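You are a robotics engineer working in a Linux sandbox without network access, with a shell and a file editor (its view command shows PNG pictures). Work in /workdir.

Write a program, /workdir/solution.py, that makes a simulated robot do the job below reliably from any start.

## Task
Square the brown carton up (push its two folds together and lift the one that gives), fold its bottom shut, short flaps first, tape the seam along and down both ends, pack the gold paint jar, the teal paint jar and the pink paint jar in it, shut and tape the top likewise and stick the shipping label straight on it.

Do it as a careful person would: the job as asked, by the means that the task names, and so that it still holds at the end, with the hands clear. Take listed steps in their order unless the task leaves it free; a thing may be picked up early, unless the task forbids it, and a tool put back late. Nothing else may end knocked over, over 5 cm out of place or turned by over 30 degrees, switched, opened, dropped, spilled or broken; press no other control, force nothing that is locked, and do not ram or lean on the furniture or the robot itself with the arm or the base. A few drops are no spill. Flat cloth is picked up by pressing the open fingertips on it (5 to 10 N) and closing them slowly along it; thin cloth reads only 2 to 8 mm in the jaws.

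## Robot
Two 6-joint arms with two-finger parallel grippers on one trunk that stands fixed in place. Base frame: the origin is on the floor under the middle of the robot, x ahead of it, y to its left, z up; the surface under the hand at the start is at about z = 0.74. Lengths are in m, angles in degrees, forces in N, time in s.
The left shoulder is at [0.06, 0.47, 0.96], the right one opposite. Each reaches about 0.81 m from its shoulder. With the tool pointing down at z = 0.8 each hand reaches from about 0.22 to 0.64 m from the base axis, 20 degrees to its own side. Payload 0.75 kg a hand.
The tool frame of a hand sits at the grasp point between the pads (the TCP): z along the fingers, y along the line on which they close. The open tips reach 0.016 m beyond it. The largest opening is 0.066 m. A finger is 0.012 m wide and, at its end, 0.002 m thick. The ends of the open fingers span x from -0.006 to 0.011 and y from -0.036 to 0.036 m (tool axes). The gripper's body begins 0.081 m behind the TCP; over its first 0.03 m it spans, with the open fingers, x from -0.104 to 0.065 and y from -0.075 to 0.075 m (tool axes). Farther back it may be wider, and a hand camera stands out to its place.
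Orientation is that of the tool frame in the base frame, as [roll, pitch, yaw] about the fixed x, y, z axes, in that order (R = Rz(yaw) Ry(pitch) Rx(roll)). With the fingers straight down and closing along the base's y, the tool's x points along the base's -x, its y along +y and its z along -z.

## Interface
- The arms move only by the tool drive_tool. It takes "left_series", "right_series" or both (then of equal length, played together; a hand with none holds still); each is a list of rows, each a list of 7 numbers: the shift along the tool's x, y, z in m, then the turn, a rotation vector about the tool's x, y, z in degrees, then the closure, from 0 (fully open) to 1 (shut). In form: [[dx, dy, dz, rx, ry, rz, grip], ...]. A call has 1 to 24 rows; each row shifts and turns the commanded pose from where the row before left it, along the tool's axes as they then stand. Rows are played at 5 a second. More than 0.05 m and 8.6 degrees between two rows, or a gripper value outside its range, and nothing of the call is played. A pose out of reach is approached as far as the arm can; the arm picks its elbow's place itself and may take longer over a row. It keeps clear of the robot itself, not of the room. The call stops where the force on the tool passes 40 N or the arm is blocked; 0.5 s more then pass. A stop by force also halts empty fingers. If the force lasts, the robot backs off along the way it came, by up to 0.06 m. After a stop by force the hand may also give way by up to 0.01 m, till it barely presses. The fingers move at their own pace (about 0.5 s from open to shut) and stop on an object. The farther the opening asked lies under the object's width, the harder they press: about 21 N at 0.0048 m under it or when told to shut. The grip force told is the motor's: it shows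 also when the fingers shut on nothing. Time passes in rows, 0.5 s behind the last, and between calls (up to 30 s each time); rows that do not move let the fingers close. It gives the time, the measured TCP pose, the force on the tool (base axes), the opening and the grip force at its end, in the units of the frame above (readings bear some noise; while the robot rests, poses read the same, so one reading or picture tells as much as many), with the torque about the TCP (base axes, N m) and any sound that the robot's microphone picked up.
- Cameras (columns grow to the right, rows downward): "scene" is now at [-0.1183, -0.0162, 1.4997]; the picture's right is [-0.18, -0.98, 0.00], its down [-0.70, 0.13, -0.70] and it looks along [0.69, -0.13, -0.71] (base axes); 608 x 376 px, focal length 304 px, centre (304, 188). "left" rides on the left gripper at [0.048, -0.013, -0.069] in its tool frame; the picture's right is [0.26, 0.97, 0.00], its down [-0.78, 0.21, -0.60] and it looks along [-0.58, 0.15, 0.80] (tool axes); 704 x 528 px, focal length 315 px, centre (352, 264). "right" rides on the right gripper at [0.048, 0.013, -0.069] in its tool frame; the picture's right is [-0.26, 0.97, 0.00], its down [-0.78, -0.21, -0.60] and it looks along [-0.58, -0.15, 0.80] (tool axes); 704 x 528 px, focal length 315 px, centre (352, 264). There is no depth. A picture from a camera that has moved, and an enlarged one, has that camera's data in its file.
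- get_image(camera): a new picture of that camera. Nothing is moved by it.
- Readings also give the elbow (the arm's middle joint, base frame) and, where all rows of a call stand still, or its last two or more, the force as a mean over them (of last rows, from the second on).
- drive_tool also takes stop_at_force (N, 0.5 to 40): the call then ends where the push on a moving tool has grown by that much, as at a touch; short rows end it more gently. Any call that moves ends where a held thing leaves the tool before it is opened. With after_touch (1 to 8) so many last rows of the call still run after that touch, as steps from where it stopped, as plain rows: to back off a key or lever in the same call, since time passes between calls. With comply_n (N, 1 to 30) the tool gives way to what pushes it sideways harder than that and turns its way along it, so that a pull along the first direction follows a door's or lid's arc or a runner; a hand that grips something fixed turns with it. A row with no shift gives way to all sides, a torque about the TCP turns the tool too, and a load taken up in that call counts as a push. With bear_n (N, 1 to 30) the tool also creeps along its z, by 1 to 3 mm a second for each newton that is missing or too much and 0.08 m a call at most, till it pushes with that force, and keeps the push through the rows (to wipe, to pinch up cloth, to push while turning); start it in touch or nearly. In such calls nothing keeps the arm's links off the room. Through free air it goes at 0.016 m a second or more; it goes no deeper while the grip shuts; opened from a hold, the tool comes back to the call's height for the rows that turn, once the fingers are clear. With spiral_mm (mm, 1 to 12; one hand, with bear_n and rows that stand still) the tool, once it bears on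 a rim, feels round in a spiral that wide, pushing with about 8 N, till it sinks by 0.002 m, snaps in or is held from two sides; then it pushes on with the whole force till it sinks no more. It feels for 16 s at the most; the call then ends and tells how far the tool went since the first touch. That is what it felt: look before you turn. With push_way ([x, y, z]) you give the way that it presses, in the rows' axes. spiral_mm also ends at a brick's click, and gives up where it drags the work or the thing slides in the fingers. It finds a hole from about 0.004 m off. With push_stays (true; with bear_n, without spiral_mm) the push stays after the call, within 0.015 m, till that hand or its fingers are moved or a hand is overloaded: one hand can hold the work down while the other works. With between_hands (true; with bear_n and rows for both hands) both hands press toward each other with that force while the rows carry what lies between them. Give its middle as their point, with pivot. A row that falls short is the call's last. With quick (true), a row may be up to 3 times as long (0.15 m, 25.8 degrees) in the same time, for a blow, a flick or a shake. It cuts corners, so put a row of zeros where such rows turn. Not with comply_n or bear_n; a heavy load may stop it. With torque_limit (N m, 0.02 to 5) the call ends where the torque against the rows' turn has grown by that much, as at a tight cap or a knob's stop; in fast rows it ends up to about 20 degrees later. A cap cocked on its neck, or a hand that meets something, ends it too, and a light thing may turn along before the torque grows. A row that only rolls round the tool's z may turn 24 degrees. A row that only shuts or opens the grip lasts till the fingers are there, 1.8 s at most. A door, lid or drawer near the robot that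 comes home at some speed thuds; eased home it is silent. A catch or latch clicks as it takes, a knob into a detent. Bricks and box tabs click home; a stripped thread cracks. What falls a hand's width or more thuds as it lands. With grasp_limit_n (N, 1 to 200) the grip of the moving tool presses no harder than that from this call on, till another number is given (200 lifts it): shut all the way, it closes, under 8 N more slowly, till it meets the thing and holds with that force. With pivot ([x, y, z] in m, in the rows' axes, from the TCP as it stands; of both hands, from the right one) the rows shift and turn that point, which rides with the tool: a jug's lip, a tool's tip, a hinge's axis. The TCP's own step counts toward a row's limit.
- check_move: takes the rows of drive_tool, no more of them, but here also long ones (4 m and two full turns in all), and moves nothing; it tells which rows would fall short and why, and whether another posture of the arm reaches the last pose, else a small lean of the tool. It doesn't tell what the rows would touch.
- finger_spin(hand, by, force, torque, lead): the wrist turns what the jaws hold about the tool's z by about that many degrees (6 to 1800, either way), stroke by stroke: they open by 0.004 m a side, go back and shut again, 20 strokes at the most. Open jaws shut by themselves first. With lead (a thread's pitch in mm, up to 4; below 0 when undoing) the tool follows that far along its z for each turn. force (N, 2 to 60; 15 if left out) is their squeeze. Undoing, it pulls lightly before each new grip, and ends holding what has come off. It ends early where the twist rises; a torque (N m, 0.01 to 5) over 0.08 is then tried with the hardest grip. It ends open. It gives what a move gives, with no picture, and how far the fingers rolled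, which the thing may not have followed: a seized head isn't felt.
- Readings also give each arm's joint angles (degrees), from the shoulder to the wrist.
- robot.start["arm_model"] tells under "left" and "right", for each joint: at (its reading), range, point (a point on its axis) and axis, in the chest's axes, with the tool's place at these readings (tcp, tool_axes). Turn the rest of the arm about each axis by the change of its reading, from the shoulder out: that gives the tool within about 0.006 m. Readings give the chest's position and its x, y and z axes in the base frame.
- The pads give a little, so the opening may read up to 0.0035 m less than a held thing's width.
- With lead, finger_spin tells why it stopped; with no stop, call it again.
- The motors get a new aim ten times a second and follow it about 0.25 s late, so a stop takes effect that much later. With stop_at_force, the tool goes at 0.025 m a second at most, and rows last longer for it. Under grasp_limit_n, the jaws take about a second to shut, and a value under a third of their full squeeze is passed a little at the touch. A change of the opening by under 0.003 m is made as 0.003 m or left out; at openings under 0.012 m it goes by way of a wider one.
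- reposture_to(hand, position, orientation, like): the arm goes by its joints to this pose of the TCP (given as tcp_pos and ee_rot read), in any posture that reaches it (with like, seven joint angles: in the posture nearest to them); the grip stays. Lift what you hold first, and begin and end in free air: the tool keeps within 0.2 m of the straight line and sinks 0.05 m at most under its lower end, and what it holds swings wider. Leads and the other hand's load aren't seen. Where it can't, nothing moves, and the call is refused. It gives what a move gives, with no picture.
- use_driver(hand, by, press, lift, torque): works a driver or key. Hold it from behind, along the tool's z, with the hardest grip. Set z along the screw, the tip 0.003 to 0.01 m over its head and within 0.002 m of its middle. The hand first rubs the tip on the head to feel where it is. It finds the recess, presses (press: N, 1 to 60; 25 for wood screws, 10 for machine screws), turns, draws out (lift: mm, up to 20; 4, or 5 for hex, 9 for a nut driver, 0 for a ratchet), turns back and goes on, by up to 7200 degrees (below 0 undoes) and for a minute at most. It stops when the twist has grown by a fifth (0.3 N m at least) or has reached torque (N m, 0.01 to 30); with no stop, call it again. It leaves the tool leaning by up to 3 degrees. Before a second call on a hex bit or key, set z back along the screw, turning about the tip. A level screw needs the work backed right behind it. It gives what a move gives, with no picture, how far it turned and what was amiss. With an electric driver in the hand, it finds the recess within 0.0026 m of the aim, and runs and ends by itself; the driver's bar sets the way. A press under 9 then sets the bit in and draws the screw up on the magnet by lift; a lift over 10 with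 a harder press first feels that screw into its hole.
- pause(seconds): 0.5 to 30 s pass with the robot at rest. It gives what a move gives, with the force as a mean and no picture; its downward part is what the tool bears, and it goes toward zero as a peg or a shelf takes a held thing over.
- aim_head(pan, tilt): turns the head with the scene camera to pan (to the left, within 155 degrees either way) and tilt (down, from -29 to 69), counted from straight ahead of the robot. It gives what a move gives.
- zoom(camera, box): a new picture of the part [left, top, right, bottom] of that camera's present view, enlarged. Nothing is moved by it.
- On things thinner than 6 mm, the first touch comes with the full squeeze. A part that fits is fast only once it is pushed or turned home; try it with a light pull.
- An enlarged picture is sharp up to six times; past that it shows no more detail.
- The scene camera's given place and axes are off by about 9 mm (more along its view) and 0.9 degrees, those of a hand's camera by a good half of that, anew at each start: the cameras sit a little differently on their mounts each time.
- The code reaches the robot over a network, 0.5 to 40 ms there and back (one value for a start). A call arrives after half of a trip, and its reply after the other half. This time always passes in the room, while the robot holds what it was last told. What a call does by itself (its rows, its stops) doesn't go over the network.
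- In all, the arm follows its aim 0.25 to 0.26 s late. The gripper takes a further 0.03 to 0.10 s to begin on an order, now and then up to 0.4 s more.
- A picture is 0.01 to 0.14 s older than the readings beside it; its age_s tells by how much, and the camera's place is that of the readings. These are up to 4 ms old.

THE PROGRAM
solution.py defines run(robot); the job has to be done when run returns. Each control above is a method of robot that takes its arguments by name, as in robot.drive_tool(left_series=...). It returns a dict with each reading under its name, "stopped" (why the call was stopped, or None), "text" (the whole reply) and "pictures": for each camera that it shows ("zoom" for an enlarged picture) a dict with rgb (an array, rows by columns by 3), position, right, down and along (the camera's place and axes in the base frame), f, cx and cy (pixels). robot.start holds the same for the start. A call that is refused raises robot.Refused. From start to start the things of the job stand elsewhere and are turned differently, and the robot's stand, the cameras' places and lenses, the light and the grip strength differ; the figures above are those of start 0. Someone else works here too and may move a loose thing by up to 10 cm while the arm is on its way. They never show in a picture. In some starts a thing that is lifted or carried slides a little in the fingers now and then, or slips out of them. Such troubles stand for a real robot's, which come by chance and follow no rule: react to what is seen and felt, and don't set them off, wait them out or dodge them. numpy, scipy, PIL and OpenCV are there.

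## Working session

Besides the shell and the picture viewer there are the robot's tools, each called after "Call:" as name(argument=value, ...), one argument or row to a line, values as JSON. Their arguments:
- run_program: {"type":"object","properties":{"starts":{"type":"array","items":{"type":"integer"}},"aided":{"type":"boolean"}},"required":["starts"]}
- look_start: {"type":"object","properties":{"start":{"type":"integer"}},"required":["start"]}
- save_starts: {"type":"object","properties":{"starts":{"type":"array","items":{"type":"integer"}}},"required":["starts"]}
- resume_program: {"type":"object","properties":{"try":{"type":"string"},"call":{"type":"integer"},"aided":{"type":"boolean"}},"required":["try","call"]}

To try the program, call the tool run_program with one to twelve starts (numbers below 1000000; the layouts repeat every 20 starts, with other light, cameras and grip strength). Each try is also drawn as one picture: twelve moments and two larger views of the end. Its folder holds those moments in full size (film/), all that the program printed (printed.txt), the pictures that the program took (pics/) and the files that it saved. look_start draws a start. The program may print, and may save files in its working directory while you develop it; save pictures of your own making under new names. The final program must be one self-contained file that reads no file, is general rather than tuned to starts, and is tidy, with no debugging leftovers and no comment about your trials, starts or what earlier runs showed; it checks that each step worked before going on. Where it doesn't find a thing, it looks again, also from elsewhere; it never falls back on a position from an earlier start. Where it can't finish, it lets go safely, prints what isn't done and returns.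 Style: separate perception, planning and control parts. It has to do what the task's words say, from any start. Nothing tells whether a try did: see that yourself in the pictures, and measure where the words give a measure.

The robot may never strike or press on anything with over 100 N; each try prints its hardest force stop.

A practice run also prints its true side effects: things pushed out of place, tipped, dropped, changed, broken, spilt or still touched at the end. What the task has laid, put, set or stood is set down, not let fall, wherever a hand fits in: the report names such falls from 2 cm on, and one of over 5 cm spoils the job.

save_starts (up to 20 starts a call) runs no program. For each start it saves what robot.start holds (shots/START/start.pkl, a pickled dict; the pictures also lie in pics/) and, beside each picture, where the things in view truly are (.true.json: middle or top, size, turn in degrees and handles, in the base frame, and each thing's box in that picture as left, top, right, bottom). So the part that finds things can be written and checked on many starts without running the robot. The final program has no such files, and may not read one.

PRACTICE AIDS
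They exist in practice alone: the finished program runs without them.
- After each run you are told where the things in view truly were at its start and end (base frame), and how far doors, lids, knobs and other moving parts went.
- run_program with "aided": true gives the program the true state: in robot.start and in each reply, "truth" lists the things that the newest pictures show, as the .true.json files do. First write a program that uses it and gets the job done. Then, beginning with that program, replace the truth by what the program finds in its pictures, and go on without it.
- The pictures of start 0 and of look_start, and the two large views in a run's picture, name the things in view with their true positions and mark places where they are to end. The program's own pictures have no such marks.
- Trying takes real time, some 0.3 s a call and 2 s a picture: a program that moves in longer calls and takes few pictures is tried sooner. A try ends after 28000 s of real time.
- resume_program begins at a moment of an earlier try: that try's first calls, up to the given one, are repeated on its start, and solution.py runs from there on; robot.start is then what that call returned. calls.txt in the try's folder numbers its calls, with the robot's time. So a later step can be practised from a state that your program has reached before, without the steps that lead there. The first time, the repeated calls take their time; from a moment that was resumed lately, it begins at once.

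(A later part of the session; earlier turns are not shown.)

```bash
cd /workdir && cat src/e_control*; cat src/z_dev*
```

```text
# =====================================================================================================
# Control
# =====================================================================================================

OPEN, SHUT = 0.0, 1.0
MOST_ROWS = 24
EASING = (0.015, 0.006, 0.002)
FEELING_STEP = 0.0022
WIDTHS = {"jar": (0.036, 0.056), "tape gun": (0.017, 0.03), "carton": (0.0012, 0.012)}


class Trouble(Exception):
    """A step did not work."""


def closure(opening):
    return 1 - opening / FULL_OPENING


def both(way):
    return {hand: way(hand) for hand in HANDS}


class Arm:
    """Turns wanted poses into rows. Each joint is led by its friction and its sag, so that it gets there."""

    def __init__(self, hand, pose, joints):
        self.hand, self.grip, self.trim, self.holds, self.parked = hand, OPEN, np.zeros(6), None, False
        self.restart(pose, joints)

    def restart(self, pose, joints):
        self.want = self.sent = pose
        self.joints, self.way = joints_near(self.hand, pose, joints), np.zeros(6)

    def led(self):
        """What to ask for so that the tool comes to rest at the wanted pose."""
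        out = norm((self.want @ (0, 0, -0.1) - shoulder(self.hand))[:2])
        friction = vec(0.14, 0.12 + 2.1 * out, 0.46, 0.18, 0.25, 0.2)
        sag = vec(0, 3.35 * out - 0.27, 0.42, 0, 0, 0)
        return tool_at(self.hand, self.joints + self.way * friction - sag - self.trim)

    def row_to(self, pose, grip):
        joints = joints_near(self.hand, pose, self.joints)
        self.way = np.clip(self.way + wrap(joints - self.joints) / 0.15, -1, 1)
        self.want, self.joints, self.grip, self.parked = pose, joints, grip, False
        self.holds = self.holds if grip == SHUT else None
        step = self.sent.inverse() @ self.led()
        shift, rotation = step.p, turn_of(step.R)
        share = min(1, 0.049 / max(norm(shift), 1e-9), 8.5 / max(norm(rotation), 1e-9))
        self.sent = self.sent @ Pose(share * shift, turn(share * rotation))
        return [float(x) for x in (*(share * shift), *(share * rotation), grip)]

    def learn_trim(self, measured):
        joints = joints_near(self.hand, measured, self.joints)
        self.trim = np.clip(self.trim + 0.55 * wrap(joints - self.joints), -2.5, 2.5)
        self.joints = joints


class Arms:
    """Moves the hands through poses in the base frame."""

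    def __init__(self, robot):
        self.robot, self.reading, self.sounds = robot, robot.start, []
        self.arms = both(lambda hand: Arm(hand, self.pose(hand), self.joints(hand)))

    def call(self, name, **arguments):
        self.reading = getattr(self.robot, name)(**arguments)
        for line in self.reading["text"].splitlines():
            if line.startswith("heard:"):
                self.sounds += line[6:].replace(",", " ").split()

    def pose(self, hand):
        R = Rotation.from_euler("xyz", self.reading[hand + "_ee_rot"], degrees=True).as_matrix()
        return Pose(self.reading[hand + "_tcp_pos"], R)

    def joints(self, hand):
        return np.delete(self.reading[hand + "_joint angles"], 2)

    def tip(self, hand):
        return self.pose(hand) @ FINGERTIP

    def want(self, hand):
        return self.arms[hand].want

    def lag(self, hand):
        """What the hand is short of the wanted place; it grows with the push on what the hand touches."""
        return self.want(hand).p - self.pose(hand).p

    def force(self, hand):
        return vec(*self.reading[hand + "_ft_force"])

    def opening(self, hand):
        return self.reading[hand + "_width"]

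    def hold(self, hand, thing):
        """Checks that the thing is in the shut hand, now and after each call till the hand is opened."""
        least, most = WIDTHS[thing]
        self.arms[hand].holds = thing if least < self.opening(hand) < most else None
        if not self.holds(hand):
            raise Trouble(f"the {thing} is not in the hand")

    def holds(self, hand):
        return self.arms[hand].holds

    def relax(self):
        """Takes the pressure off whatever the hands touch."""
        for hand, arm in self.arms.items():
            arm.want = self.pose(hand).shifted(0, 0, 0.002)
        self.move(**both(self.want))

    def play(self, rows, **arguments):
        """Plays rows of a pose and a closure for each hand that moves; a call that ends early is taken up again."""
        breaks = 0
        while rows:
            series = {hand + "_series": [self.arms[hand].row_to(*row[hand]) for row in rows[:MOST_ROWS]] for hand in rows[0]}
            self.call("drive_tool", **series, **arguments)
            stopped, short = self.reading["stopped"], re.search("out of reach.*", self.reading["text"])
            for hand in rows[0]:
                arm = self.arms[hand]
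                if stopped or short:
                    arm.restart(self.pose(hand), self.joints(hand))
                if short:
                    arm.sent = arm.led()
                arm.joints = joints_near(hand, arm.want, self.joints(hand))
                if arm.holds:
                    self.hold(hand, arm.holds)
            if stopped and "left the tool" not in stopped:
                raise Trouble("a hand met something")
            breaks += bool(short)
            if breaks > 3:
                raise Trouble("a hand could not reach its place")
            row = re.search(r"row (\d+)", stopped or (short[0] if short else ""))
            rows = rows[min(int(row[1]), max(len(rows) - 1, 1)) if row else MOST_ROWS:]

    def move(self, step=0.03, swing=6.0, **arguments):
        """left, right: a pose, a closure, a pair of them or a list of such entries; both lists are played together."""
        paths = {hand: arguments.pop(hand) for hand in HANDS if hand in arguments}
        paths = {hand: path if isinstance(path, list) else [path] for hand, path in paths.items()}
        now = {hand: (self.want(hand), self.arms[hand].grip) for hand in paths}
        rows, last = [], max(map(len, paths.values())) - 1
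        for index in range(last + 1):
            goal, count, size = {}, 1, 0
            for hand, path in paths.items():
                entry, (pose, grip) = path[min(index, len(path) - 1)], now[hand]
                goal[hand] = entry if isinstance(entry, tuple) else (entry, grip) if isinstance(entry, Pose) else (pose, entry)
                way = pose.inverse() @ goal[hand][0]
                shift, angle = norm(way.p), norm(turn_of(way.R))
                needed = max(shift / step, angle / swing, wrist_travel(hand, pose, goal[hand][0]) / 9)
                count, size = max(count, int(np.ceil(needed - 1e-6))), max(size, shift + 0.003 * angle)
            shares = [(k + 1) / count for k in range(count)]
            if index == last:
                shares[-1:] = [1 - left / size for left in EASING if left < 0.7 * size / count] + [1]
            rows += [{hand: (now[hand][0].toward(pose, share), grip) for hand, (pose, grip) in goal.items()}
                     for share in shares]
            now = goal
        self.play(rows, **arguments)

    def glide(self, pace=1.0, **ways):
        """left, right: lists of joints, between which each joint turns evenly."""
        rows, now = [], {hand: self.arms[hand].joints for hand in ways}
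        for leg in zip(*ways.values()):
            goal = dict(zip(ways, leg))
            count = max(rows_between(hand, now[hand], goal[hand], pace) for hand in ways)
            shares = [(k + 1) / count for k in range(count)]
            rows += [{hand: (tool_at(hand, now[hand] + share * (goal[hand] - now[hand])), self.arms[hand].grip)
                      for hand in ways} for share in shares]
            now = goal
        self.play(rows)

    def park(self, *hands):
        """Takes the hands up and out to the sides, and there brings the robot's own aim into step with ours."""
        hands = hands or HANDS
        for hand in hands:
            self.arms[hand].trim = np.zeros(6)
        self.glide(**{hand: way_out(hand, self.arms[hand].joints) for hand in hands})
        for hand in hands:
            pose, joints = self.want(hand), self.arms[hand].joints
            self.call("reposture_to", hand=hand, position=pose.p.tolist(), like=np.insert(joints, 2, 0).tolist(),
                      orientation=Rotation.from_matrix(pose.R).as_euler("xyz", degrees=True).tolist())
            self.arms[hand].restart(pose, joints)
            self.arms[hand].parked = True

    def parked(self):
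        return [hand for hand in HANDS if self.arms[hand].parked]

    def approach(self, grip, **paths):
        """From the sides to the first pose of each path, in a posture from which the rest can be played."""
        for hand in paths:
            self.arms[hand].grip = grip[hand] if isinstance(grip, dict) else grip
        self.glide(**{hand: way_in(hand, path) for hand, path in paths.items()})

    def settle(self, *hands):
        """In free air: takes out most of what is left between the wanted and the read pose."""
        off = [hand for hand in hands if norm(self.lag(hand)) > 0.004]
        for hand in off:
            self.arms[hand].learn_trim(self.pose(hand))
        if off:
            self.move(**{hand: self.want(hand) for hand in off})

    def feel(self, reach, together=False, **ways):
        """Moves each hand on along its way till it is held back; if together, all go on till all are.

        A stretched arm shows the touch by its lag and a folded one by the force, which has less friction in it upward.
        """
        least = dict.fromkeys(ways, np.inf)
        for _ in range(int(reach / FEELING_STEP) + 1):
            least = {hand: min(least[hand], self.lag(hand) @ way) for hand, way in ways.items()}
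            free = [hand for hand, way in ways.items()
                    if self.lag(hand) @ way < max(least[hand], -0.001) + 0.0038 and -self.force(hand) @ way < 25 - 10 * abs(way[2])]
            if not free:
                return
            self.move(**{hand: self.want(hand).shifted(FEELING_STEP * ways[hand]) for hand in (ways if together else free)})
        raise Trouble("a hand felt nothing where it should")

# ---------------- development harness (not part of the final program) ----------------
import pickle, os, sys, time, traceback, dataclasses
np.set_printoptions(precision=4, suppress=True, linewidth=250)
_LOG = open('log.txt', 'w')
def log(*a): print(*a, file=_LOG, flush=True)
def mm(v): return '[' + ' '.join(str(int(round(x * 1000))) for x in np.ravel(v)) + ']'
def ii(v): return '[' + ' '.join(str(int(round(x))) for x in np.ravel(v)) + ']'
def true_carton(T, top=False):
    """pose in the program's convention, skew, flap angles"""
    T = {n[13:]: t for n, t in T.items() if n.startswith('brown carton') and 'inside' not in n}
    if len(T) < 4: return None
    th = [t['now'] if n != 'back wall' else 180 - t['now'] for n, t in T.items() if n.endswith('wall')]; th = th[0] if th else 90
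    s = .15 * vec(-cos(th), sin(th), 0); n = vec(sin(th), cos(th), 0); h = .00175
    mid = {'front': -s / 2 - (0, h, 0), 'back': s / 2 + (0, h, 0), 'left': vec(.11, 0, 0) + h * n, 'right': vec(-.11, 0, 0) - h * n}; a = []; b = []
    for name, t in T.items():
        w = name.split()
        if not w: a.append(mid['front']); b.append(t['centre'])
        elif w[-1] == 'wall': a.append(mid[w[0]]); b.append(t['centre'])
        elif w[-1] == 'flap': a.append(mid[w[0]] + vec(0, 0, (.048 if w[0] in ('front', 'back') else .044) * (1 if w[1] == 'top' else -1))); b.append(t['pivot'])
    a, b = np.array(a), np.array(b); R = Rotation.align_vectors(b - b.mean(0), a - a.mean(0))[0].as_matrix()
    K = Pose(b.mean(0) - R @ a.mean(0), R @ np.diag((-1, -1, 1) if top else (-1, 1, -1)))
    return K, (th - 90 if top else 90 - th), {''.join(w[0] for w in n.split()): t['now'] for n, t in T.items() if n.endswith('flap')}
def heading_roll(K):
    heading = atan(K.R[1, 0], K.R[0, 0]) + 90; z = rz(-heading) @ K.R[:, 2]
    return wrap(heading), wrap(atan(z[0], z[2]) + 90) - 90, np.degrees(np.arcsin(K.R[2, 0]))
class Spy:
    def __init__(s, robot):
        s._r = robot; s.start = robot.start; s.Refused = robot.Refused; s.n = 0; s.T = {}; s.fresh = {}; s.job = None; s.hist = {}; s.cT = {}; s.upd(robot.start); s.last = ''
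    def upd(s, r):
        if r.get('truth'): s.fresh = {t['name']: t for t in r['truth']}; s.T.update(s.fresh); s.hist[s.n] = s.fresh
        if true_carton(s.fresh): s.cT = s.fresh
    def top(s): return not s.job.carton.is_tube
    def carton(s):
        t = true_carton(s.fresh, s.top())
        if not t: return ''
        K, skew, fl = t
        return f"C{mm(K.p)} hrt{ii(heading_roll(K))} sk{skew:.0f} " + ' '.join(f'{k}={v:.0f}' for k, v in sorted(fl.items()) if abs(v) > 2.5)
    def where(s):
        f = sys._getframe(2); out = []
        while f:
            if isinstance(f.f_locals.get('self'), Job) and f.f_code.co_name not in ('attempt', 'succeeds', '<lambda>', '<genexpr>'): out.append(f'{f.f_code.co_name}:{f.f_lineno}')
            f = f.f_back
        return out[0] if out else ''
    def __getattr__(s, name):
        def f(**kw):
            try: r = getattr(s._r, name)(**kw)
            except s.Refused as e: s.n += 1; log(f'#{s.n} !! REFUSED', name, e); raise
            s.n += 1; s.upd(r); line = f"#{s.n} {s.where()}"
            if name == 'drive_tool':
                for h in HANDS:
                    if h + '_series' in kw:
                        p = np.array(r[h + '_tcp_pos']); w = s.job.arms.want(h); R = Rotation.from_euler('xyz', r[h + '_ee_rot'], degrees=True).as_matrix(); rot = turn_of(R @ w.R.T)
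                        line += f" |{h[0]} p{mm(p)} e{mm(p - w.p)}" + (f" r{ii(rot)}" if norm(rot) > 2.5 else '') + f" F{ii(r[h + '_ft_force'])} w{r[h + '_width'] * 1000:.1f}"
                c = s.carton()
                log(line, '|| ' + c if c != s.last else '', s.extra()); s.last = c
            elif name in ('zoom', 'get_image'): log(line, name, kw.get('camera'))
            extra = [l for l in r['text'].split('\n') if 'heard' in l or 'out of reach' in l or 'would meet' in l]
            if r.get('stopped') or extra: log(f'#{s.n} !!', r.get('stopped') or '', ' '.join(extra)[:260])
            return r
        return f
    def roller(s):
        g = s.fresh.get('red tape gun')
        if not g or g['centre'][2] < .8 or not g.get('handles'): return None
        Gm = s.job.arms.pose('right') @ SWUNG_GRIP.inverse(); I = Gm.inverse(); a, b = I @ g['centre'], I @ g['handles'][0]; e = a - b
        R = ry(atan(-e[2], e[0])) @ rz(atan(e[1], norm(e[::2])) - 10); return Gm @ Pose((a + b) / 2 - R @ (-.188, .042, 0), R)
    def extra(s):
        G = s.roller() if s.job.arms.opening('right') > .015 and s.where().startswith(('roll', 'lay_tape')) else None
        if G:
            G = s.job.carton.rim.inverse() @ G if not (t := true_carton(s.fresh, s.top())) else (t[0] @ Pose((0, 0, .048))).inverse() @ G; n = G.R[:, 0]
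            return f"roller{mm(G.p)} lean{atan(n[0], -n[2]):.0f} side{atan(n[1], norm(n[::2])):.0f}"
        if 'label' in s.where() and (t := s.fresh.get('shipping label')):
            K = true_carton(s.cT, True); rel = K and norm((K[0].inverse() @ t['centre'])[:2]) < .15
            return f"label{mm(K[0].inverse() @ t['centre']) + 'rel' if rel else mm(t['centre'])} yaw{wrap(t['yaw'] + 90 - (K[0].yaw if rel else 0), 180):.0f} tilt{t['tilt']} z{mm(t['foot_top_z'])}"
        if 'jar' in s.where() and (t := true_carton(s.fresh, s.top())) and s.top():
            return ' '.join(f"{c}{mm(t[0].inverse() @ j['centre'])}t{j['tilt']}" for c in JARS if (j := s.fresh.get(c + ' paint jar')) and norm((t[0].inverse() @ j['centre'])[:2]) < .12)
        return ''
def encode(o):
    if isinstance(o, Pose): return ('@Pose', o.p, o.R)
    if isinstance(o, Carton): return ('@Carton', dataclasses.astuple(o))
    if isinstance(o, (View, Arm, Arms, Eyes)): return ('@' + type(o).__name__, encode({k: (None if k == 'hsv' else v) for k, v in vars(o).items() if k not in ('robot', 'reading')}))
    if isinstance(o, dict): return {k: encode(v) for k, v in o.items()}
    if isinstance(o, list): return [encode(v) for v in o]
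    return o
def decode(o):
    if isinstance(o, tuple) and o and isinstance(o[0], str) and o[0][0] == '@':
        if o[0] == '@Pose': return Pose(*o[1:])
        if o[0] == '@Carton': return Carton(*o[1])
        x = object.__new__(globals()[o[0][1:]]); vars(x).update(decode(o[1])); return x
    if isinstance(o, dict): return {k: decode(v) for k, v in o.items()}
    if isinstance(o, list): return [decode(v) for v in o]
    return o
def spied(name, after):
    old = getattr(Job, name)
    def new(job, *a, **k):
        r = old(job, *a, **k); after(job, job.arms.robot, r, *a); return r
    setattr(Job, name, new)
def _carton(job, spy, r, *a):
    t = true_carton(spy.cT, spy.top()); c = job.carton
    log('>> saw carton', mm((c.x, c.y)), f'h{c.heading:.1f} roll{c.roll:.0f} sk{c.skew:.1f} fl{c.flaps[1]}', *(('ERR', mm(c.p - t[0].p), f'h{wrap(c.heading - heading_roll(t[0])[0]):.1f} sk{c.skew - t[1]:.1f}') if t else ()))
def _jar(job, spy, r, colour):
    t = spy.fresh.get(colour + ' paint jar'); log('>> saw', colour, mm(r[:2]), *(('ERR', mm((r - t['centre'])[:2]), 'tilt', t['tilt']) if t else ()))
def _gun(job, spy, r):
    t = spy.fresh.get('red tape gun'); G = t and Pose(t['centre'], rz(t['yaw'])) @ Pose((.1415, -.0505, 0))
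    log('>> saw gun', mm(r.p[:2]), f'{r.yaw:.0f}', *(('ERR at grip', mm(G.inverse() @ (r @ TAKING_GRIP.p) - TAKING_GRIP.p), f'{r.yaw - G.yaw:.1f}') if t else ()))
def _label(job, spy, r):
    t = spy.fresh.get('shipping label'); log('>> saw label', mm(r.p[:2]), f'{r.yaw:.0f}', *(('ERR', mm(r.p - t['centre']), f"{wrap(r.yaw - t['yaw'] - 90, 180):.1f}") if t else ()))
def _grip(job, spy, r):
    G = job.arms.pose('right') @ r.inverse(); t = spy.roller(); I = job.carton.rim.inverse()
    log('>> saw grip', mm(r.p), f'pitch{atan(r.R[0, 2], -r.R[2, 2]):.0f} roller', mm(I @ G.p), *(('ERR', mm(I @ G.p - I @ t.p)) if t else ()), f"grip{job.arms.reading['right_gripper_force']}")
    _GRIPS.append(dict(view=encode(job.eyes.zoomed), tool=encode(job.arms.pose('right')), true=encode(t), carton=encode(job.carton))); pickle.dump(_GRIPS, open('grips.pkl', 'wb'))
_GRIPS = []; _close_up = Eyes.close_up
def _cu(eyes, *a): Eyes.zoomed = _close_up(eyes, *a); return Eyes.zoomed
Eyes.close_up = _cu
for _n, _f in (('see_grip', _grip), ('see_carton', _carton), ('see_jar', _jar), ('see_gun', _gun), ('see_label', _label)): spied(_n, _f)
def _logged(name):
    old = globals()[name]
    def new(*a, **k):
        r = old(*a, **k); log('>>', name, f'{mm(r.p)} {r.yaw:.0f}' if isinstance(r, Pose) else r); return r
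    globals()[name] = new
for _n in ('is_taped', 'lies_in', 'find_leaflet', 'table_grey', 'find_table_edge'): _logged(_n)
_filled = filled
def filled(view, name, shape):
    r = _filled(view, name, shape)
    if sys._getframe(1).f_code.co_name in ('hover_over_gun', 'stick_label'): log('>> filled', name, f'{r:.2f}')
    return r
_SEEN = []; _SPY = []; _find_carton = find_carton
def find_carton(view, guess, *a):
    r = _find_carton(view, guess, *a)
    if _SPY: _SEEN.append(dict(view=encode(view), guess=encode(guess), found=encode(r), T=_SPY[0].cT, n=_SPY[0].n))
    return r
def _plan(name):
    old = globals()[name]
    def new(*a, **k):
        t = time.time(); r = old(*a, **k)
        f = lambda x: f'C{mm((x.x, x.y))}h{x.heading:.0f}' if isinstance(x, Carton) else np.round(x, 3).tolist() if isinstance(x, (float, np.ndarray)) else x
        log('>>', name, *map(f, r if isinstance(r, tuple) else [r]), f'strain {_STRAIN[0]:.2f} ({time.time() - t:.0f}s)'); return r
    globals()[name] = new
_STRAIN = [0]; _easiest = easiest
def easiest(strain, *a):
    x = _easiest(strain, *a); _STRAIN[0] = strain(x); return x
for _n in [n for n in globals() if n.startswith('plan_')]: _plan(_n)
def run(robot):
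    spy = Spy(robot); job = spy.job = Job(spy); first = 0; t0 = time.time(); _SPY[:] = [spy]
    if RESUME:
        d = pickle.load(open(RESUME, 'rb')); vars(job).update(decode(d['job'])); spy.n = d['n']; first = d['index']; spy.T = {**d['T'], **spy.T}; spy.cT = spy.cT or d['T']
        job.arms.robot = job.eyes.robot = spy; job.arms.reading = robot.start
    steps = job.steps(); vars(job).setdefault('jar_home', None); [vars(a).setdefault('parked', True) for a in job.arms.arms.values()]; vars(job.eyes).setdefault('hand_greys', dict(left=128., right=128.))
    global print
    print = lambda *a, **k: __builtins__['print'](*a, **k) if k else (log('>> SAYS', *a), sys.stdout.write(' '.join(map(str, a)) + '\n'))
    try:
        for index in range(first, min(len(steps), STOP + 1) + 1):
            pickle.dump(dict(job=encode(vars(job)), n=spy.n, index=index, T=spy.T), open(f'st_{index}.pkl', 'wb'))
            if index == min(len(steps), STOP + 1): log(f'=== {index} END (after call {spy.n}, t={job.arms.reading["time_s"]}, real {time.time() - t0:.0f})'); break
            log(f'=== {index} {steps[index][0]} (after call {spy.n}, t={job.arms.reading["time_s"]}, real {time.time() - t0:.0f})')
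            if not job.attempt(*steps[index]): log('=== GAVE UP'); break
    except Exception: log('=== CRASH', traceback.format_exc()); sys.stdout.write(traceback.format_exc()[-600:])
    pickle.dump(spy.hist, open('truth.pkl', 'wb')); pickle.dump(_SEEN, open('seen.pkl', 'wb'))
    if BLIND_END: robot.aim_head(pan=0, tilt=-29); robot.get_image(camera='scene')
```

```bash
cd /workdir && sed -n 1,290p src/f_job*
```

```text
# =====================================================================================================
# The job
# =====================================================================================================

ATTEMPTS = 3


def seen(thing, name):
    if thing is None:
        raise Trouble(f"the {name} is not to be seen")
    return thing


def require(condition, complaint):
    if not condition:
        raise Trouble(complaint)


class Job:
    """Each step begins and ends with the arms parked, looks before it acts and checks what came of it."""

    def __init__(self, robot):
        self.arms, self.eyes = Arms(robot), Eyes(robot)
        self.carton = Carton(0.35, -0.1, roll=LYING, skew=FLAT_SKEW)
        self.jars, self.packed = {}, []
        self.gun = self.gun_home = self.jar_home = self.label = self.overview = self.bend = None
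        self.furniture, self.table_edge = [], 0.0

    def steps(self):
        return [("look over the table", self.survey),
                *((f"move the {colour} jar aside", self.clear_jar, colour) for colour in JARS),
                ("open the carton", self.open_carton),
                ("stand the carton up", self.stand_up),
                ("square the carton", self.set_square),
                ("fold the bottom's short flaps", self.fold_shorts),
                ("shut and tape the bottom", self.shut_and_tape),
                ("tip the carton on its side", self.tip_over),
                ("stand the carton on its bottom", self.stand_up),
                *((f"pack the {colour} jar", self.pack_jar, colour) for colour in JARS),
                ("set the carton for taping", self.set_square),
                ("fold the top's short flaps", self.fold_shorts),
                ("shut and tape the top", self.shut_and_tape),
                ("stick the label on", self.stick_label),
                ("leave the tape gun in its place", self.tidy_gun)]

    # ----- looking ------------------------------------------------------------------------------------

    def room(self, *more):
        jars = [part for colour, jar in self.jars.items() if colour not in self.packed for part in placed(jar, JAR)]
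        shape = self.furniture + placed(self.label, FEEDER) + placed(self.gun or self.gun_home, GUN) + jars + list(more)
        return Room(shape, self.table_edge)

    def find(self, name, finder, radius, near):
        """Looks with the head and, if that won't do, with each hand that has nothing else to do."""
        found = self.eyes.find(finder, radius, near)
        for hand in self.arms.parked():
            if found is None:
                self.arms.approach(OPEN, **{hand: [lookout(hand)]})
                found = finder(self.eyes.from_hand(hand))
                self.arms.park(hand)
        return seen(found, name)

    def see_carton(self, *others):
        """Finds the carton, in the state that it should be in or with one of these changes."""
        states = dict.fromkeys([self.carton, *(self.carton.but(**changes) for changes in others)])
        self.carton = self.find("carton", lambda view: find_carton(view, *states), 0.27, self.carton.p)
        return self.carton

    def carton_stayed(self):
        """With the hands over it."""
        view = self.eyes.close_up(self.carton.p, 0.27)
        now, _ = fit_carton(view, view.evidence("brown"), self.carton)
        require(norm(now.p - self.carton.p) < 0.015 and abs(now.heading - self.carton.heading) < 6, "the carton was moved")

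    def see_jar(self, colour):
        near = self.jars[colour].p if colour in self.jars else None
        self.jars[colour] = self.find(f"{colour} jar", lambda view: find_jar(view, colour), 0.16, near)
        return self.jars[colour].p

    def see_gun(self):
        self.gun = self.find("tape gun", find_gun, 0.25, self.gun and self.gun.p)
        return self.gun

    def see_grip(self):
        tool = self.arms.pose("right")
        view = self.eyes.close_up(tool @ SWUNG_GRIP.inverse() @ (-0.1, 0.03, 0), 0.17)
        return seen(find_grip(view, tool), "tape gun in the hand")

    def see_label(self):
        self.label = self.find("label", lambda view: find_label(view, FEEDER_TOP), 0.14, self.label and self.label.p)
        return self.label

    def survey(self):
        self.arms.park()
        ahead = self.eyes.calibrate()
        self.overview = self.eyes.wide(30, 55)
        self.table_edge = find_table_edge(ahead)
        leaflet = find_leaflet(ahead)
        self.furniture = cloths(self.overview) + (placed(leaflet, LEAFLET_BULK) if leaflet else [])
        for colour in JARS:
            if (jar := find_jar(ahead, colour)) is not None:
                self.jars[colour] = jar
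        self.label, self.gun = find_label(ahead, FEEDER_TOP), find_gun(ahead)
        self.see_label()
        self.gun_home = self.see_gun()

    # ----- the jars -----------------------------------------------------------------------------------

    def take_jar(self, colour, grip, later):
        """Takes the jar by its lid; grip gives the hand's pose for a jar's foot and a height above it."""
        arms, foot = self.arms, self.jars[colour].p
        arms.approach(OPEN, left=[grip(foot, 0.1), grip(foot, 0), *later])
        arms.move(left=grip(foot, 0.04))
        arms.settle("left")
        jar = find_jar(self.eyes.from_hand("left"), colour, foot)
        require(jar is not None and norm(jar.p - foot) < 0.025, "the jar was moved")
        foot = foot + 0.7 * (jar.p - foot)
        arms.move(left=[grip(foot, 0.03), grip(foot, 0), SHUT, SHUT], step=0.015)
        arms.hold("left", "jar")
        self.jar_home = grip(foot, 0)
        return foot

    def clear_jar(self, colour):
        foot = self.see_jar(colour)
        if foot[1] > 0.3:
            return
        spot = seen(plan_parking(self.room(), lambda point: bare_table(self.overview, point), foot), "free place for a jar")
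        tilt = tilt_for("left", foot, spot)

        def grip(place, up):
            return jar_grip(place, bearing("left", place), tilt, up)

        foot = self.take_jar(colour, grip, [grip(spot, 0)])
        self.arms.move(left=[grip(foot, 0.085), grip(spot, 0.085)])
        self.jars[colour] = Pose(spot)
        self.set_jar_down(grip(spot, 0))
        self.arms.park("left")

    def set_jar_down(self, grip):
        self.arms.move(left=grip.shifted(0, 0, 0.02))
        self.arms.move(left=[grip.shifted(0, 0, -0.003), OPEN, OPEN, grip.shifted(0, 0, 0.05)], step=0.01)

    def pack_jar(self, colour):
        carton, foot, berth = self.see_carton(), self.see_jar(colour), BERTHS[len(self.packed)]
        require(norm((foot - carton.p)[:2]) > 0.09, "the jar is in the carton, but not in its place")
        entry, end = berth[:2]
        azimuth = plan_jar_azimuth(self.room(), carton, berth, foot)

        def grip(place, up):
            return jar_grip(place, azimuth, berth[3], up)

        way = [grip(foot, 0.19), in_berth(carton, berth, entry, 0.19)]
        self.take_jar(colour, grip, way)
        self.arms.move(left=way)
        self.arms.settle("left")
        self.carton_stayed()
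        self.arms.move(left=in_berth(carton, berth, entry, 0.035), step=0.02)
        self.arms.move(left=[in_berth(carton, berth, spot, 0.011) for spot in (entry, end)], step=0.006)
        self.arms.move(left=[in_berth(carton, berth, end, -0.002), closure(0.058)], step=0.004)
        self.arms.move(left=[in_berth(carton, berth, spot, up) for spot, up in ((end, 0.036), (entry, 0.056), (entry, 0.16))],
                       step=0.015)
        require(lies_in(self.eyes.from_hand("left"), colour, carton), "the jar is not in the carton")
        self.packed.append(colour)
        self.arms.park("left")

    # ----- squaring the carton up ---------------------------------------------------------------------

    def clamp_folds(self, floor, stances):
        """Puts the shut fingers against both folds. Gives, for each hand, the carton's floor as that hand feels it."""
        arms = self.arms

        def beside(z, floors):
            return both(lambda hand: beside_fold(floors[hand], hand, 0.018, z[hand] if isinstance(z, dict) else z, stances))

        floors = both(lambda hand: floor)
        arms.approach(SHUT, **both(lambda hand: [beside(z, floors)[hand] for z in (0.07, 0)]))
        self.carton_stayed()
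        arms.move(**beside(0.022, floors))
        arms.settle(*HANDS)
        arms.move(**beside(0.012, floors))
        arms.feel(0.035, left=-UP, right=-UP)
        floors = both(lambda hand: floor.shifted(0, 0, arms.tip(hand)[2] - TABLE))
        require(all(abs(each.p[2] - TABLE) < 0.018 for each in floors.values()), "a hand came down on something")
        arms.move(**beside({"left": 0.0005, "right": 0.0065}, floors), step=0.005)
        arms.feel(0.04, together=True, **both(lambda hand: -SIDE[hand] * floor.R[:, 1]))
        return both(lambda hand: floors[hand] @ Pose(
            (0, (floor.inverse() @ arms.tip(hand))[1] - fold_y(hand) - SIDE[hand] * 0.0013, 0)))

    def slide_flat(self, room, flat, goal):
        stances, along = plan_sliding(room, flat, goal)
        self.clamp_folds(flat.floor @ Pose((along, 0, 0)), stances)
        held = both(lambda hand: flat.floor.inverse() @ self.arms.want(hand).shifted(0, 0, 0.001))
        self.carton = goal
        self.arms.move(**both(lambda hand: [step.floor @ held[hand] for step in turning(flat, goal)]), step=0.012, swing=3)
        self.arms.move(**both(lambda hand: [goal.floor @ held[hand].shifted(0, SIDE[hand] * 0.02, up) for up in (0, 0.04)]))
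        self.arms.park()
        require(norm(self.see_carton().p - goal.p) < 0.03, "the carton did not slide along")

    def prise(self, floor, height, force):
        """Pushes the right fold at that height and lifts it. Gives the height and the push with which it gave, or None."""
        arms, z, push = self.arms, height, 0.01

        def span():
            return norm(arms.tip("left") - arms.tip("right"))

        for _ in range(4):
            arms.move(right=[on_arc(floor, 0, y, z=z + up) for y, up in ((-0.012, 0.004), (-0.012, 0), (0.006, 0))], step=0.005)
            miss = (floor.inverse() @ arms.tip("right"))[2] - height
            if abs(miss) < 0.0005:
                break
            z -= 0.7 * miss
        while True:
            arms.move(right=on_arc(floor, 0, push, z=z + 0.015), step=0.004)
            missing = force + arms.force("right") @ floor.R[:, 1]
            if missing < 2 or push > 0.04:
                break
            push += np.clip(missing / 2000, 0.002, 0.006)
        flat = span()
        arms.move(right=[on_arc(floor, 14, push - 0.001, z=z), on_arc(floor, 23, push - 0.006, z=z)], step=0.008)
        if flat - span() > 0.003:
            return z, push
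        arms.move(right=[on_arc(floor, 14, push - 0.006, z=z), on_arc(floor, 4, 0.004, z=z)], step=0.008)
        return None

    def open_carton(self):
        """Slides the flat carton to where both hands get at it, pushes its folds together and bends it past square."""
        arms, room = self.arms, self.room()
        if self.see_carton({"skew": FLAT_SKEW}).skew < 50:
            return
        goal, along = plan_opening(room, self.carton)
        if goal is not self.carton:
            self.slide_flat(room, self.carton, goal)
        flat = self.carton
        floors = self.clamp_folds(flat.floor @ Pose((along, 0, 0)), OPENING_STANCES)
        arms.move(left=beside_fold(floors["left"], "left", 0, -0.0005))
        tries = (self.prise(floors["right"], height, force) for height, force in
                 ((0.007, 22), (0.0083, 22), (0.0058, 22), (0.0075, 28), (0.009, 28), (0.006, 28)))
        z, push = seen(next(filter(None, tries), None), "fold that gives")

        def right(*points):
            return [on_arc(floors["right"], *point, z=z) for point in points]

        def left(*points):
            return [raising(floors["left"], *point) for point in points]

        arms.move(right=right((32, push / 2), (45, 0.007), (58, 0.005, 0.002), (66, 0.003, 0.003), (80, 0.002, 0.003)), step=0.008)
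        arms.move(left=left((80, 0.015), (80, 0.035), (80, 0.06)), step=0.006)
        arms.move(left=left((92, 0.06), (104, 0.06), (115, 0.06), (104, 0.045), (92, 0.02), (80, 0)),
                  right=right(*((angle, 0.002, 0.004) for angle in (92, 104, 115, 104, 92, 80))), step=0.008)
        arms.move(right=right((66, 0.002, 0.003), (58, 0, 0.002), (50, -0.004), (50, -0.03)), step=0.008)
        arms.move(left=beside_fold(floors["left"], "left", 0.025, 0.02))
        arms.park()
        self.carton = flat.skewed(LEANING_SKEW)
        require(abs(self.see_carton().skew) < 50, "the carton fell flat again")

    def stand_up(self):
        arms, lying = self.arms, self.see_carton({"roll": LYING})
        if lying.roll == STANDING:
            return
        standing, slant = plan_standing(self.room(), lying)
        way_to, way_round = standing_up(lying, standing, slant)
        arms.approach(OPEN, left=way_to + way_round)
        arms.move(left=way_to[1])
        arms.settle("left")
        self.carton_stayed()
        arms.move(left=[way_to[2], SHUT, SHUT, *way_round[:2]], step=0.01, swing=5)
        arms.hold("left", "carton")
        self.carton = standing
        arms.move(left=way_round[2:], step=0.012, swing=5)
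        arms.feel(0.05, left=-UP)
        arms.move(left=[OPEN, OPEN, arms.want("left").shifted(0, 0, 0.055)], step=0.012)
        arms.park("left")
        require(self.see_carton({"roll": LYING}).roll == STANDING, "the carton does not stand")

    def set_square(self):
        """Holds the standing carton by its short flaps, bends out what skew it has and carries it to where it is taped."""
        arms, carton, room = self.arms, self.see_carton(), self.room()
        goal = plan_taping(room, carton.but(skew=0.0) if carton.may_shear else carton)
        way = turning(carton, goal, 4)
        if carton.may_shear and abs(carton.skew) > 4:
            self.bend = OVERBENT_SKEW if self.bend is None else self.bend - carton.skew / 1.35
            overbent = plan_overbending(room, carton, self.bend)
            way = turning(carton, overbent) + turning(overbent, goal)

        def held(hand):
            return [by_short_flap(step, hand, 10).shifted(0, 0, 0.004) for step in way] + [by_short_flap(goal, hand, 7)]

        arms.approach(OPEN, **both(lambda hand: [by_short_flap(carton, hand, 7, 0.06, 10), *held(hand)]))
        arms.move(**both(lambda hand: by_short_flap(carton, hand, 7, 0.045, 10)))
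        arms.settle(*HANDS)
```

```bash
cd /workdir && sed -n 290,600p src/f_job*
```

```text
        arms.settle(*HANDS)
        self.carton_stayed()
        arms.move(**both(lambda hand: [by_short_flap(carton, hand, 7, 0, 10), SHUT, SHUT]), step=0.01)
        for hand in HANDS:
            arms.hold(hand, "carton")
        arms.move(**both(held), step=0.012, swing=4)
        arms.move(**both(lambda hand: [OPEN, OPEN, by_short_flap(goal, hand, 7, 0.06, 10)]), step=0.012)
        arms.park()
        self.carton = goal
        require(abs(self.see_carton().skew) < 5.5, "the carton is not square")

    def tip_over(self):
        """A quarter turn between the open fingertips."""
        arms, first = self.arms, self.see_carton({"roll": UPSIDE_DOWN})
        if first.roll == LYING:
            return
        last, slopes = plan_hug(self.room(), first)
        gaps = both(lambda hand: 0.0)

        def hugging(*points):
            return both(lambda hand: [hug(carton, hand, slopes[hand], gaps[hand] + gap, lift) for carton, gap, lift in points])

        way = [(step, -0.004, 0.022) for step in turning(first, last)]
        arms.approach(OPEN, **hugging((first, 0.04, 0.08), *way))
        arms.move(**hugging((first, 0.04, 0), (first, 0.018, 0)))
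        arms.settle(*HANDS)
        self.carton_stayed()
        inward = both(lambda hand: SIDE[hand] * first.pose.R[:, 0])
        arms.feel(0.04, together=True, **inward)
        gaps = both(lambda hand: (hugging((first, 0, 0))[hand][0].p - arms.want(hand).p) @ inward[hand])
        arms.move(**hugging((first, -0.004, 0)))
        self.carton = last
        arms.move(**hugging(*way, (last, -0.004, 0.008)), step=0.02, swing=7, between_hands=True, bear_n=12)
        arms.move(**hugging((last, 0.05, 0.008)), step=0.008)
        arms.move(**hugging((last, 0.06, 0.1)))
        arms.park()
        require(self.see_carton({"roll": UPSIDE_DOWN}).roll == LYING, "the carton does not lie on its side")

    # ----- shutting and taping ------------------------------------------------------------------------

    def fold_shorts(self):
        """Pushes both short flaps in, then breaks their creases by pinching each against its wall."""
        arms, carton = self.arms, self.see_carton()

        def pushing(*points):
            return both(lambda hand: [push_short(carton, hand, *point) for point in points])

        def pinching(*points):
            return both(lambda hand: [astride(carton, hand, *point) if isinstance(point, tuple) else point for point in points])

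        arms.approach(closure(PUSHING_GAP), **pushing((-15, 0.06), (115,)))
        arms.move(**pushing((-15, 0.04)))
        arms.settle(*HANDS)
        self.carton_stayed()
        arms.move(**pushing(*((angle,) for angle in (-15, 0, 15, 30, 45, 60, 75, 90, 103, 116, 90, 60)), (45, 0.03)), step=0.008)
        self.carton = carton.but(flaps=(60, 0))
        arms.move(**pinching((-0.02, 0.065), OPEN, (-0.01, 0.055)), step=0.015)
        arms.move(**pinching((-0.012, 0.01), (-0.016, -0.025), closure(0.04), (-0.008, -0.025), closure(0.025), (-0.004, -0.025),
                             SHUT, SHUT), step=0.008)
        pinched = all(0.004 < arms.opening(hand) < 0.011 for hand in HANDS)
        arms.move(**pinching(closure(0.03), (-0.01, -0.025), OPEN, (-0.016, -0.025), (-0.016, 0.09)), step=0.008)
        arms.park()
        self.carton = carton.but(flaps=SHORTS_IN)
        require(pinched, "a short flap was not pinched")

    def fold_longs(self, carton):
        """Both hands fold the long flaps to a roof; the left one, its jaws astride the ridge, presses that flat and holds it."""
        arms, angles = self.arms, (-18, 0, 12, 24, 36, 48, 58)
        left = [push_long(carton, "left", angle + np.interp(angle, (0, 24), (0, 8))) for angle in angles]
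        right = [push_long(carton, "right", angle) for angle in angles]
        arms.approach({"left": OPEN, "right": closure(HOLDING_GAP)}, left=[left[0].shifted(0.06 * UP), *left, on_seam(carton, 0, 0)],
                      right=[right[0].shifted(0.06 * UP), *right])
        arms.move(left=left[0].shifted(0.04 * UP), right=right[0].shifted(0.04 * UP))
        arms.settle(*HANDS)
        self.carton_stayed()
        arms.move(left=left, right=right, step=0.007)
        arms.move(left=[on_seam(carton, -0.004, 0.024), on_seam(carton, -0.002, 0.012)], step=0.006, swing=4)
        arms.move(right=right[-1] @ Pose((0, 0, -0.07)), step=0.012)
        arms.move(left=(on_seam(carton, 0, -0.014), closure(HOLDING_GAP)), step=0.006)
        arms.park("right")
        self.carton = carton.but(flaps=FLAPS_SHUT)
        return self.see_carton()

    def hover_over_gun(self):
        """Gives the gun once it has stayed where it was seen. If someone has moved it, that is its place from then on."""
        for _ in range(ATTEMPTS):
            before, gun = self.gun, self.see_gun()
            if before is not None and norm(gun.p - before.p) > 0.025:
                self.gun_home = gun
            down, rise, _ = gun_pickup(gun)
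            self.arms.approach(OPEN, right=[down[0].shifted(0, 0, 0.04), *down, *rise])
            self.arms.move(right=down[0].toward(down[1], 0.15))
            self.arms.settle("right")
            if filled(self.eyes.close_up(gun.p, 0.25), "vivid", placed(gun, GUN_ROLL + GUN_RED)) > 0.7:
                return gun
            self.arms.park("right")
        raise Trouble("the tape gun does not stay in its place")

    def take_gun(self):
        arms = self.arms
        down, rise, spin = gun_pickup(self.hover_over_gun())
        self.gun = None
        arms.move(right=[down[1], SHUT, SHUT], step=0.015)
        arms.hold("right", "tape gun")
        arms.move(right=rise, step=0.015)
        arms.move(right=spin, step=0.025, swing=7)

    def return_gun(self):
        arms = self.arms
        down, rise, spin = gun_pickup(self.gun_home, askew=10)
        way = spin[::-1] + [rise[-1], down[1].shifted(0, 0, 0.07)]
        arms.glide(right=[posture_for("right", way + [down[1]])])
        arms.move(right=way[1:], step=0.025, swing=7)
        arms.move(right=down[1].shifted(0, 0, 0.002), step=0.008)
        arms.move(right=[OPEN, OPEN, down[0], down[0].shifted(0, 0, 0.05)], step=0.015)
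        arms.park("right")
        self.gun = self.gun_home
        self.see_gun()

    def tidy_gun(self):
        for _ in range(ATTEMPTS):
            off = self.gun_home.inverse() @ self.gun
            if norm(off @ (-0.14, 0.05, 0) - (-0.14, 0.05, 0)) < 0.035 and abs(off.yaw) < 24:
                return
            self.take_gun()
            self.return_gun()
        raise Trouble("the tape gun is not back in its place")

    def lay_tape(self, carton):
        """Rolls the tape up the far wall, along the seam and down the near wall. It rips audibly wherever it takes hold."""
        arms, grip, began = self.arms, SWUNG_GRIP, len(self.arms.sounds)

        def roll(*points, step=0.005):
            heard = len(arms.sounds)
            arms.move(right=[roller_at(carton, *point) @ grip for point in points], step=step, swing=3)
            return arms.sounds[heard:]

        arms.glide(right=[posture_for("right", [roller_at(carton, *point) @ grip for point in TAPE_ROUTE])])
        roll((0.165, 0.035, -20), step=0.02)
        grip = self.see_grip()
        roll((0.165, 0.035, -25), (0.15, -0.032, -25), step=0.02)
        along = next((u for u in (0.118, 0.11, 0.104, 0.098, 0.092, 0.086, 0.08) if "rip" in roll((u, -0.032, -25))), None)
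        require(along is not None, "the tape did not stick to the far wall")
        roll((along - 0.002, -0.042, -25))
        roll((along - 0.002, -0.015, -25))
        roll((along - 0.002, 0.003, -25))
        roll((0.13, 0.005, -25), (0.13, 0.035, -20), (0.112, 0.04, -5), (0.106, 0.04, 8), step=0.01)
        grip = self.see_grip()
        roll((0.102, 0.03, 8), (0.102, -0.004, 8))
        roll((0.045, -0.004, 8))
        arms.move(left=[arms.want("left").shifted(0, 0, 0.03), SHUT, beside_seam(carton, -0.04, 0.08, 0.04),
                        beside_seam(carton, 0, 0.08, 0.025)], step=0.015)
        roll((-0.03, -0.004, 8))
        arms.move(left=[beside_seam(carton, 0, 0.05, z) for z in (0.02, -0.01)], step=0.006)
        roll((-0.095, -0.004, 8))
        roll((-0.1, 0.025, 8), (-0.12, 0.028, 25), (-0.138, 0.025, 50), (-0.135, 0.015, 68), step=0.008)
        require("snap" not in arms.sounds[began:], "the tape tore off")
        grip = grip.toward(self.see_grip(), 0.7)
        roll((-0.135, 0.012, 68), (-0.125, -0.004, 68), step=0.008)
        presses = [(u, z, lean, (lean - 70) * 0.002) for u, z, lean in
                   ((-0.105, 0, 70), (-0.095, 0.006, 72), (-0.085, 0.012, 74), (-0.075, 0.018, 76), (-0.068, 0.022, 77))]
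        u, z, lean, across = next((press for press in presses if "rip" in roll(press)), presses[-1])
        any("snap" in roll((u, z - down, lean, across)) for down in (0.02, 0.032, 0.044))
        roll((-0.13, 0, 68), (-0.15, 0.04, 40), (-0.16, 0.06, 15), step=0.01)
        roll((-0.1, 0.1, 0), (0.06, 0.12, -10), step=0.02)
        arms.move(left=beside_seam(carton, 0, 0.06, 0.03))

    def shut_and_tape(self):
        carton = self.fold_longs(self.see_carton({"flaps": SHORTS_IN}, {"flaps": HALF_SHUT}))
        self.take_gun()
        self.lay_tape(carton)
        self.arms.park("left")
        self.return_gun()
        carton = self.see_carton({"flaps": HALF_SHUT})
        require(is_taped(self.eyes.close_up(carton.p, 0.18), carton), "the tape does not run along the seam and down the wall")
        if carton.is_tube:
            self.carton = lying_after(carton)

    # ----- the label ----------------------------------------------------------------------------------

    def take_label(self, label, tilt, azimuth):
        """Feels for the feeder's top and front, then pinches the end that juts out. Gives what the arm's reading is off by."""
        arms, off = self.arms, np.zeros(3)

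        def grip(**offsets):
            return label_grip(label.shifted(off), tilt, azimuth=azimuth, **offsets)

        arms.approach(SHUT, left=[grip(along=0.03, up=0.06), grip(), grip(along=-0.11, up=0.05)])
        arms.move(left=grip(along=0.03, up=0.025))
        arms.settle("left")
        arms.feel(0.055, left=-UP)
        off += UP * (arms.tip("left")[2] - FEEDER_TOP - 0.007)
        arms.move(left=[grip(along=0.03, up=0.015), grip(along=-0.045, up=0.015), closure(0.035), grip(along=-0.045)], step=0.015)
        arms.settle("left")
        arms.move(left=grip(along=0.004), step=0.008)
        arms.feel(0.045, left=label.R[:, 0])
        off += label.R[:, 0] * ((arms.pose("left").p - grip().p) @ label.R[:, 0] - 0.0195)
        arms.move(left=[grip(along=0.003), SHUT, SHUT], step=0.008)
        arms.move(left=[grip(along=-back, up=up) for back, up in
                        ((0, 0.008), (0.01, 0.015), (0.03, 0.02), (0.06, 0.03), (0.11, 0.05))], step=0.005)
        arms.move(left=grip(along=-0.11, up=0.11))
        return off

    def stick_label(self):
        arms, carton, label = self.arms, self.see_carton(), self.see_label()
        (tilt, azimuth), _ = plan_label(Room(self.furniture + [carton.shape.reshape(-1, 3)], self.table_edge), label)
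        place = label_place(carton)
        held = place @ Pose(self.take_label(label, tilt, azimuth) @ label.R)

        def grip(lean, **offsets):
            return label_grip(held, lean, azimuth=azimuth, **offsets)

        laying = [grip(20 - 80 * up, along=along, up=up) for along, up in
                  ((0.018, 0.1), (0.017, 0.06), (0.015, 0.05), (0.011, 0.04), (0.007, 0.028), (0.004, 0.015), (0.003, 0.008))]
        arms.glide(left=[posture_for("left", laying)])
        arms.settle("left")
        arms.move(left=laying[1:], step=0.005)
        far_half = placed(place @ Pose((0.03, 0, 0)), [LABEL[0] * 0.4])
        require(filled(self.eyes.close_up(place.p, 0.14), "card", far_half) < 0.5, "the label is not in the hand")
        arms.approach(SHUT, right=[on_label(place, 0.035, 0, 0.05)])
        arms.move(right=on_label(place, 0.035, 0, 0.015))
        arms.move(right=on_label(place, 0.035, 0, -0.006), step=0.005)
        arms.move(left=[closure(0.012), grip(20, along=-0.012, up=0.01), grip(20, along=-0.04, up=0.014)], step=0.005)
        arms.move(left=grip(20, along=-0.08, up=0.05))
        arms.park("left")
        for spot in ((0, 0), (-0.04, 0)):
            arms.move(right=[arms.want("right").shifted(0, 0, 0.02), on_label(place, *spot, 0.014), on_label(place, *spot, -0.006)], step=0.008)
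        arms.move(right=arms.want("right").shifted(0, 0, 0.04))
        arms.park("right")
        stuck = find_label(self.eyes.close_up(place.p, 0.14), place.p[2], (place.yaw,), place.p)
        require(stuck is not None and abs(wrap(stuck.yaw - place.yaw, 180)) < 10, "the label is not straight on the carton")

    # ----- the whole ----------------------------------------------------------------------------------

    def let_go(self):
        """Puts back a jar or the tape gun, leaves anything else where it is, and parks the arms."""
        arms = self.arms
        arms.relax()
        if arms.holds("right") == "tape gun":
            arms.move(right=arms.want("right").shifted(unit(arms.want("right").p - self.carton.p) * 0.03 + 0.08 * UP), step=0.015)
        if arms.holds("left") == "jar":
            height = max(arms.want("left").p[2], self.jar_home.p[2] + 0.19)
            arms.move(left=[Pose((*pose.p[:2], height), pose.R) for pose in (arms.want("left"), self.jar_home)])
            self.set_jar_down(self.jar_home)
        free = [hand for hand in HANDS if arms.holds(hand) != "tape gun"]
        arms.move(**{hand: [closure(min(FULL_OPENING, arms.opening(hand) + 0.008))] * 2 + [arms.want(hand) @ Pose((0, 0, -0.04))]
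                     for hand in free}, step=0.012)
        arms.park(*free)
        if arms.holds("right"):
            self.return_gun()

    def succeeds(self, name, step, *arguments):
        try:
            step(*arguments)
            return True
        except (Trouble, self.arms.robot.Refused) as trouble:
            print(f"Trying to {name}: {trouble}.")
            return False

    def attempt(self, *step):
        for _ in range(ATTEMPTS):
            if self.succeeds(*step):
                return True
            if not any(self.succeeds("let go", self.let_go) for _ in range(ATTEMPTS)):
                break
        return False


def run(robot):
    job = Job(robot)
    steps = job.steps()
    while steps and job.attempt(*steps[0]):
        del steps[0]
    print("Not done: " + ", ".join(name for name, *_ in steps) + "." if steps else "The carton is packed, taped and labelled.")
```

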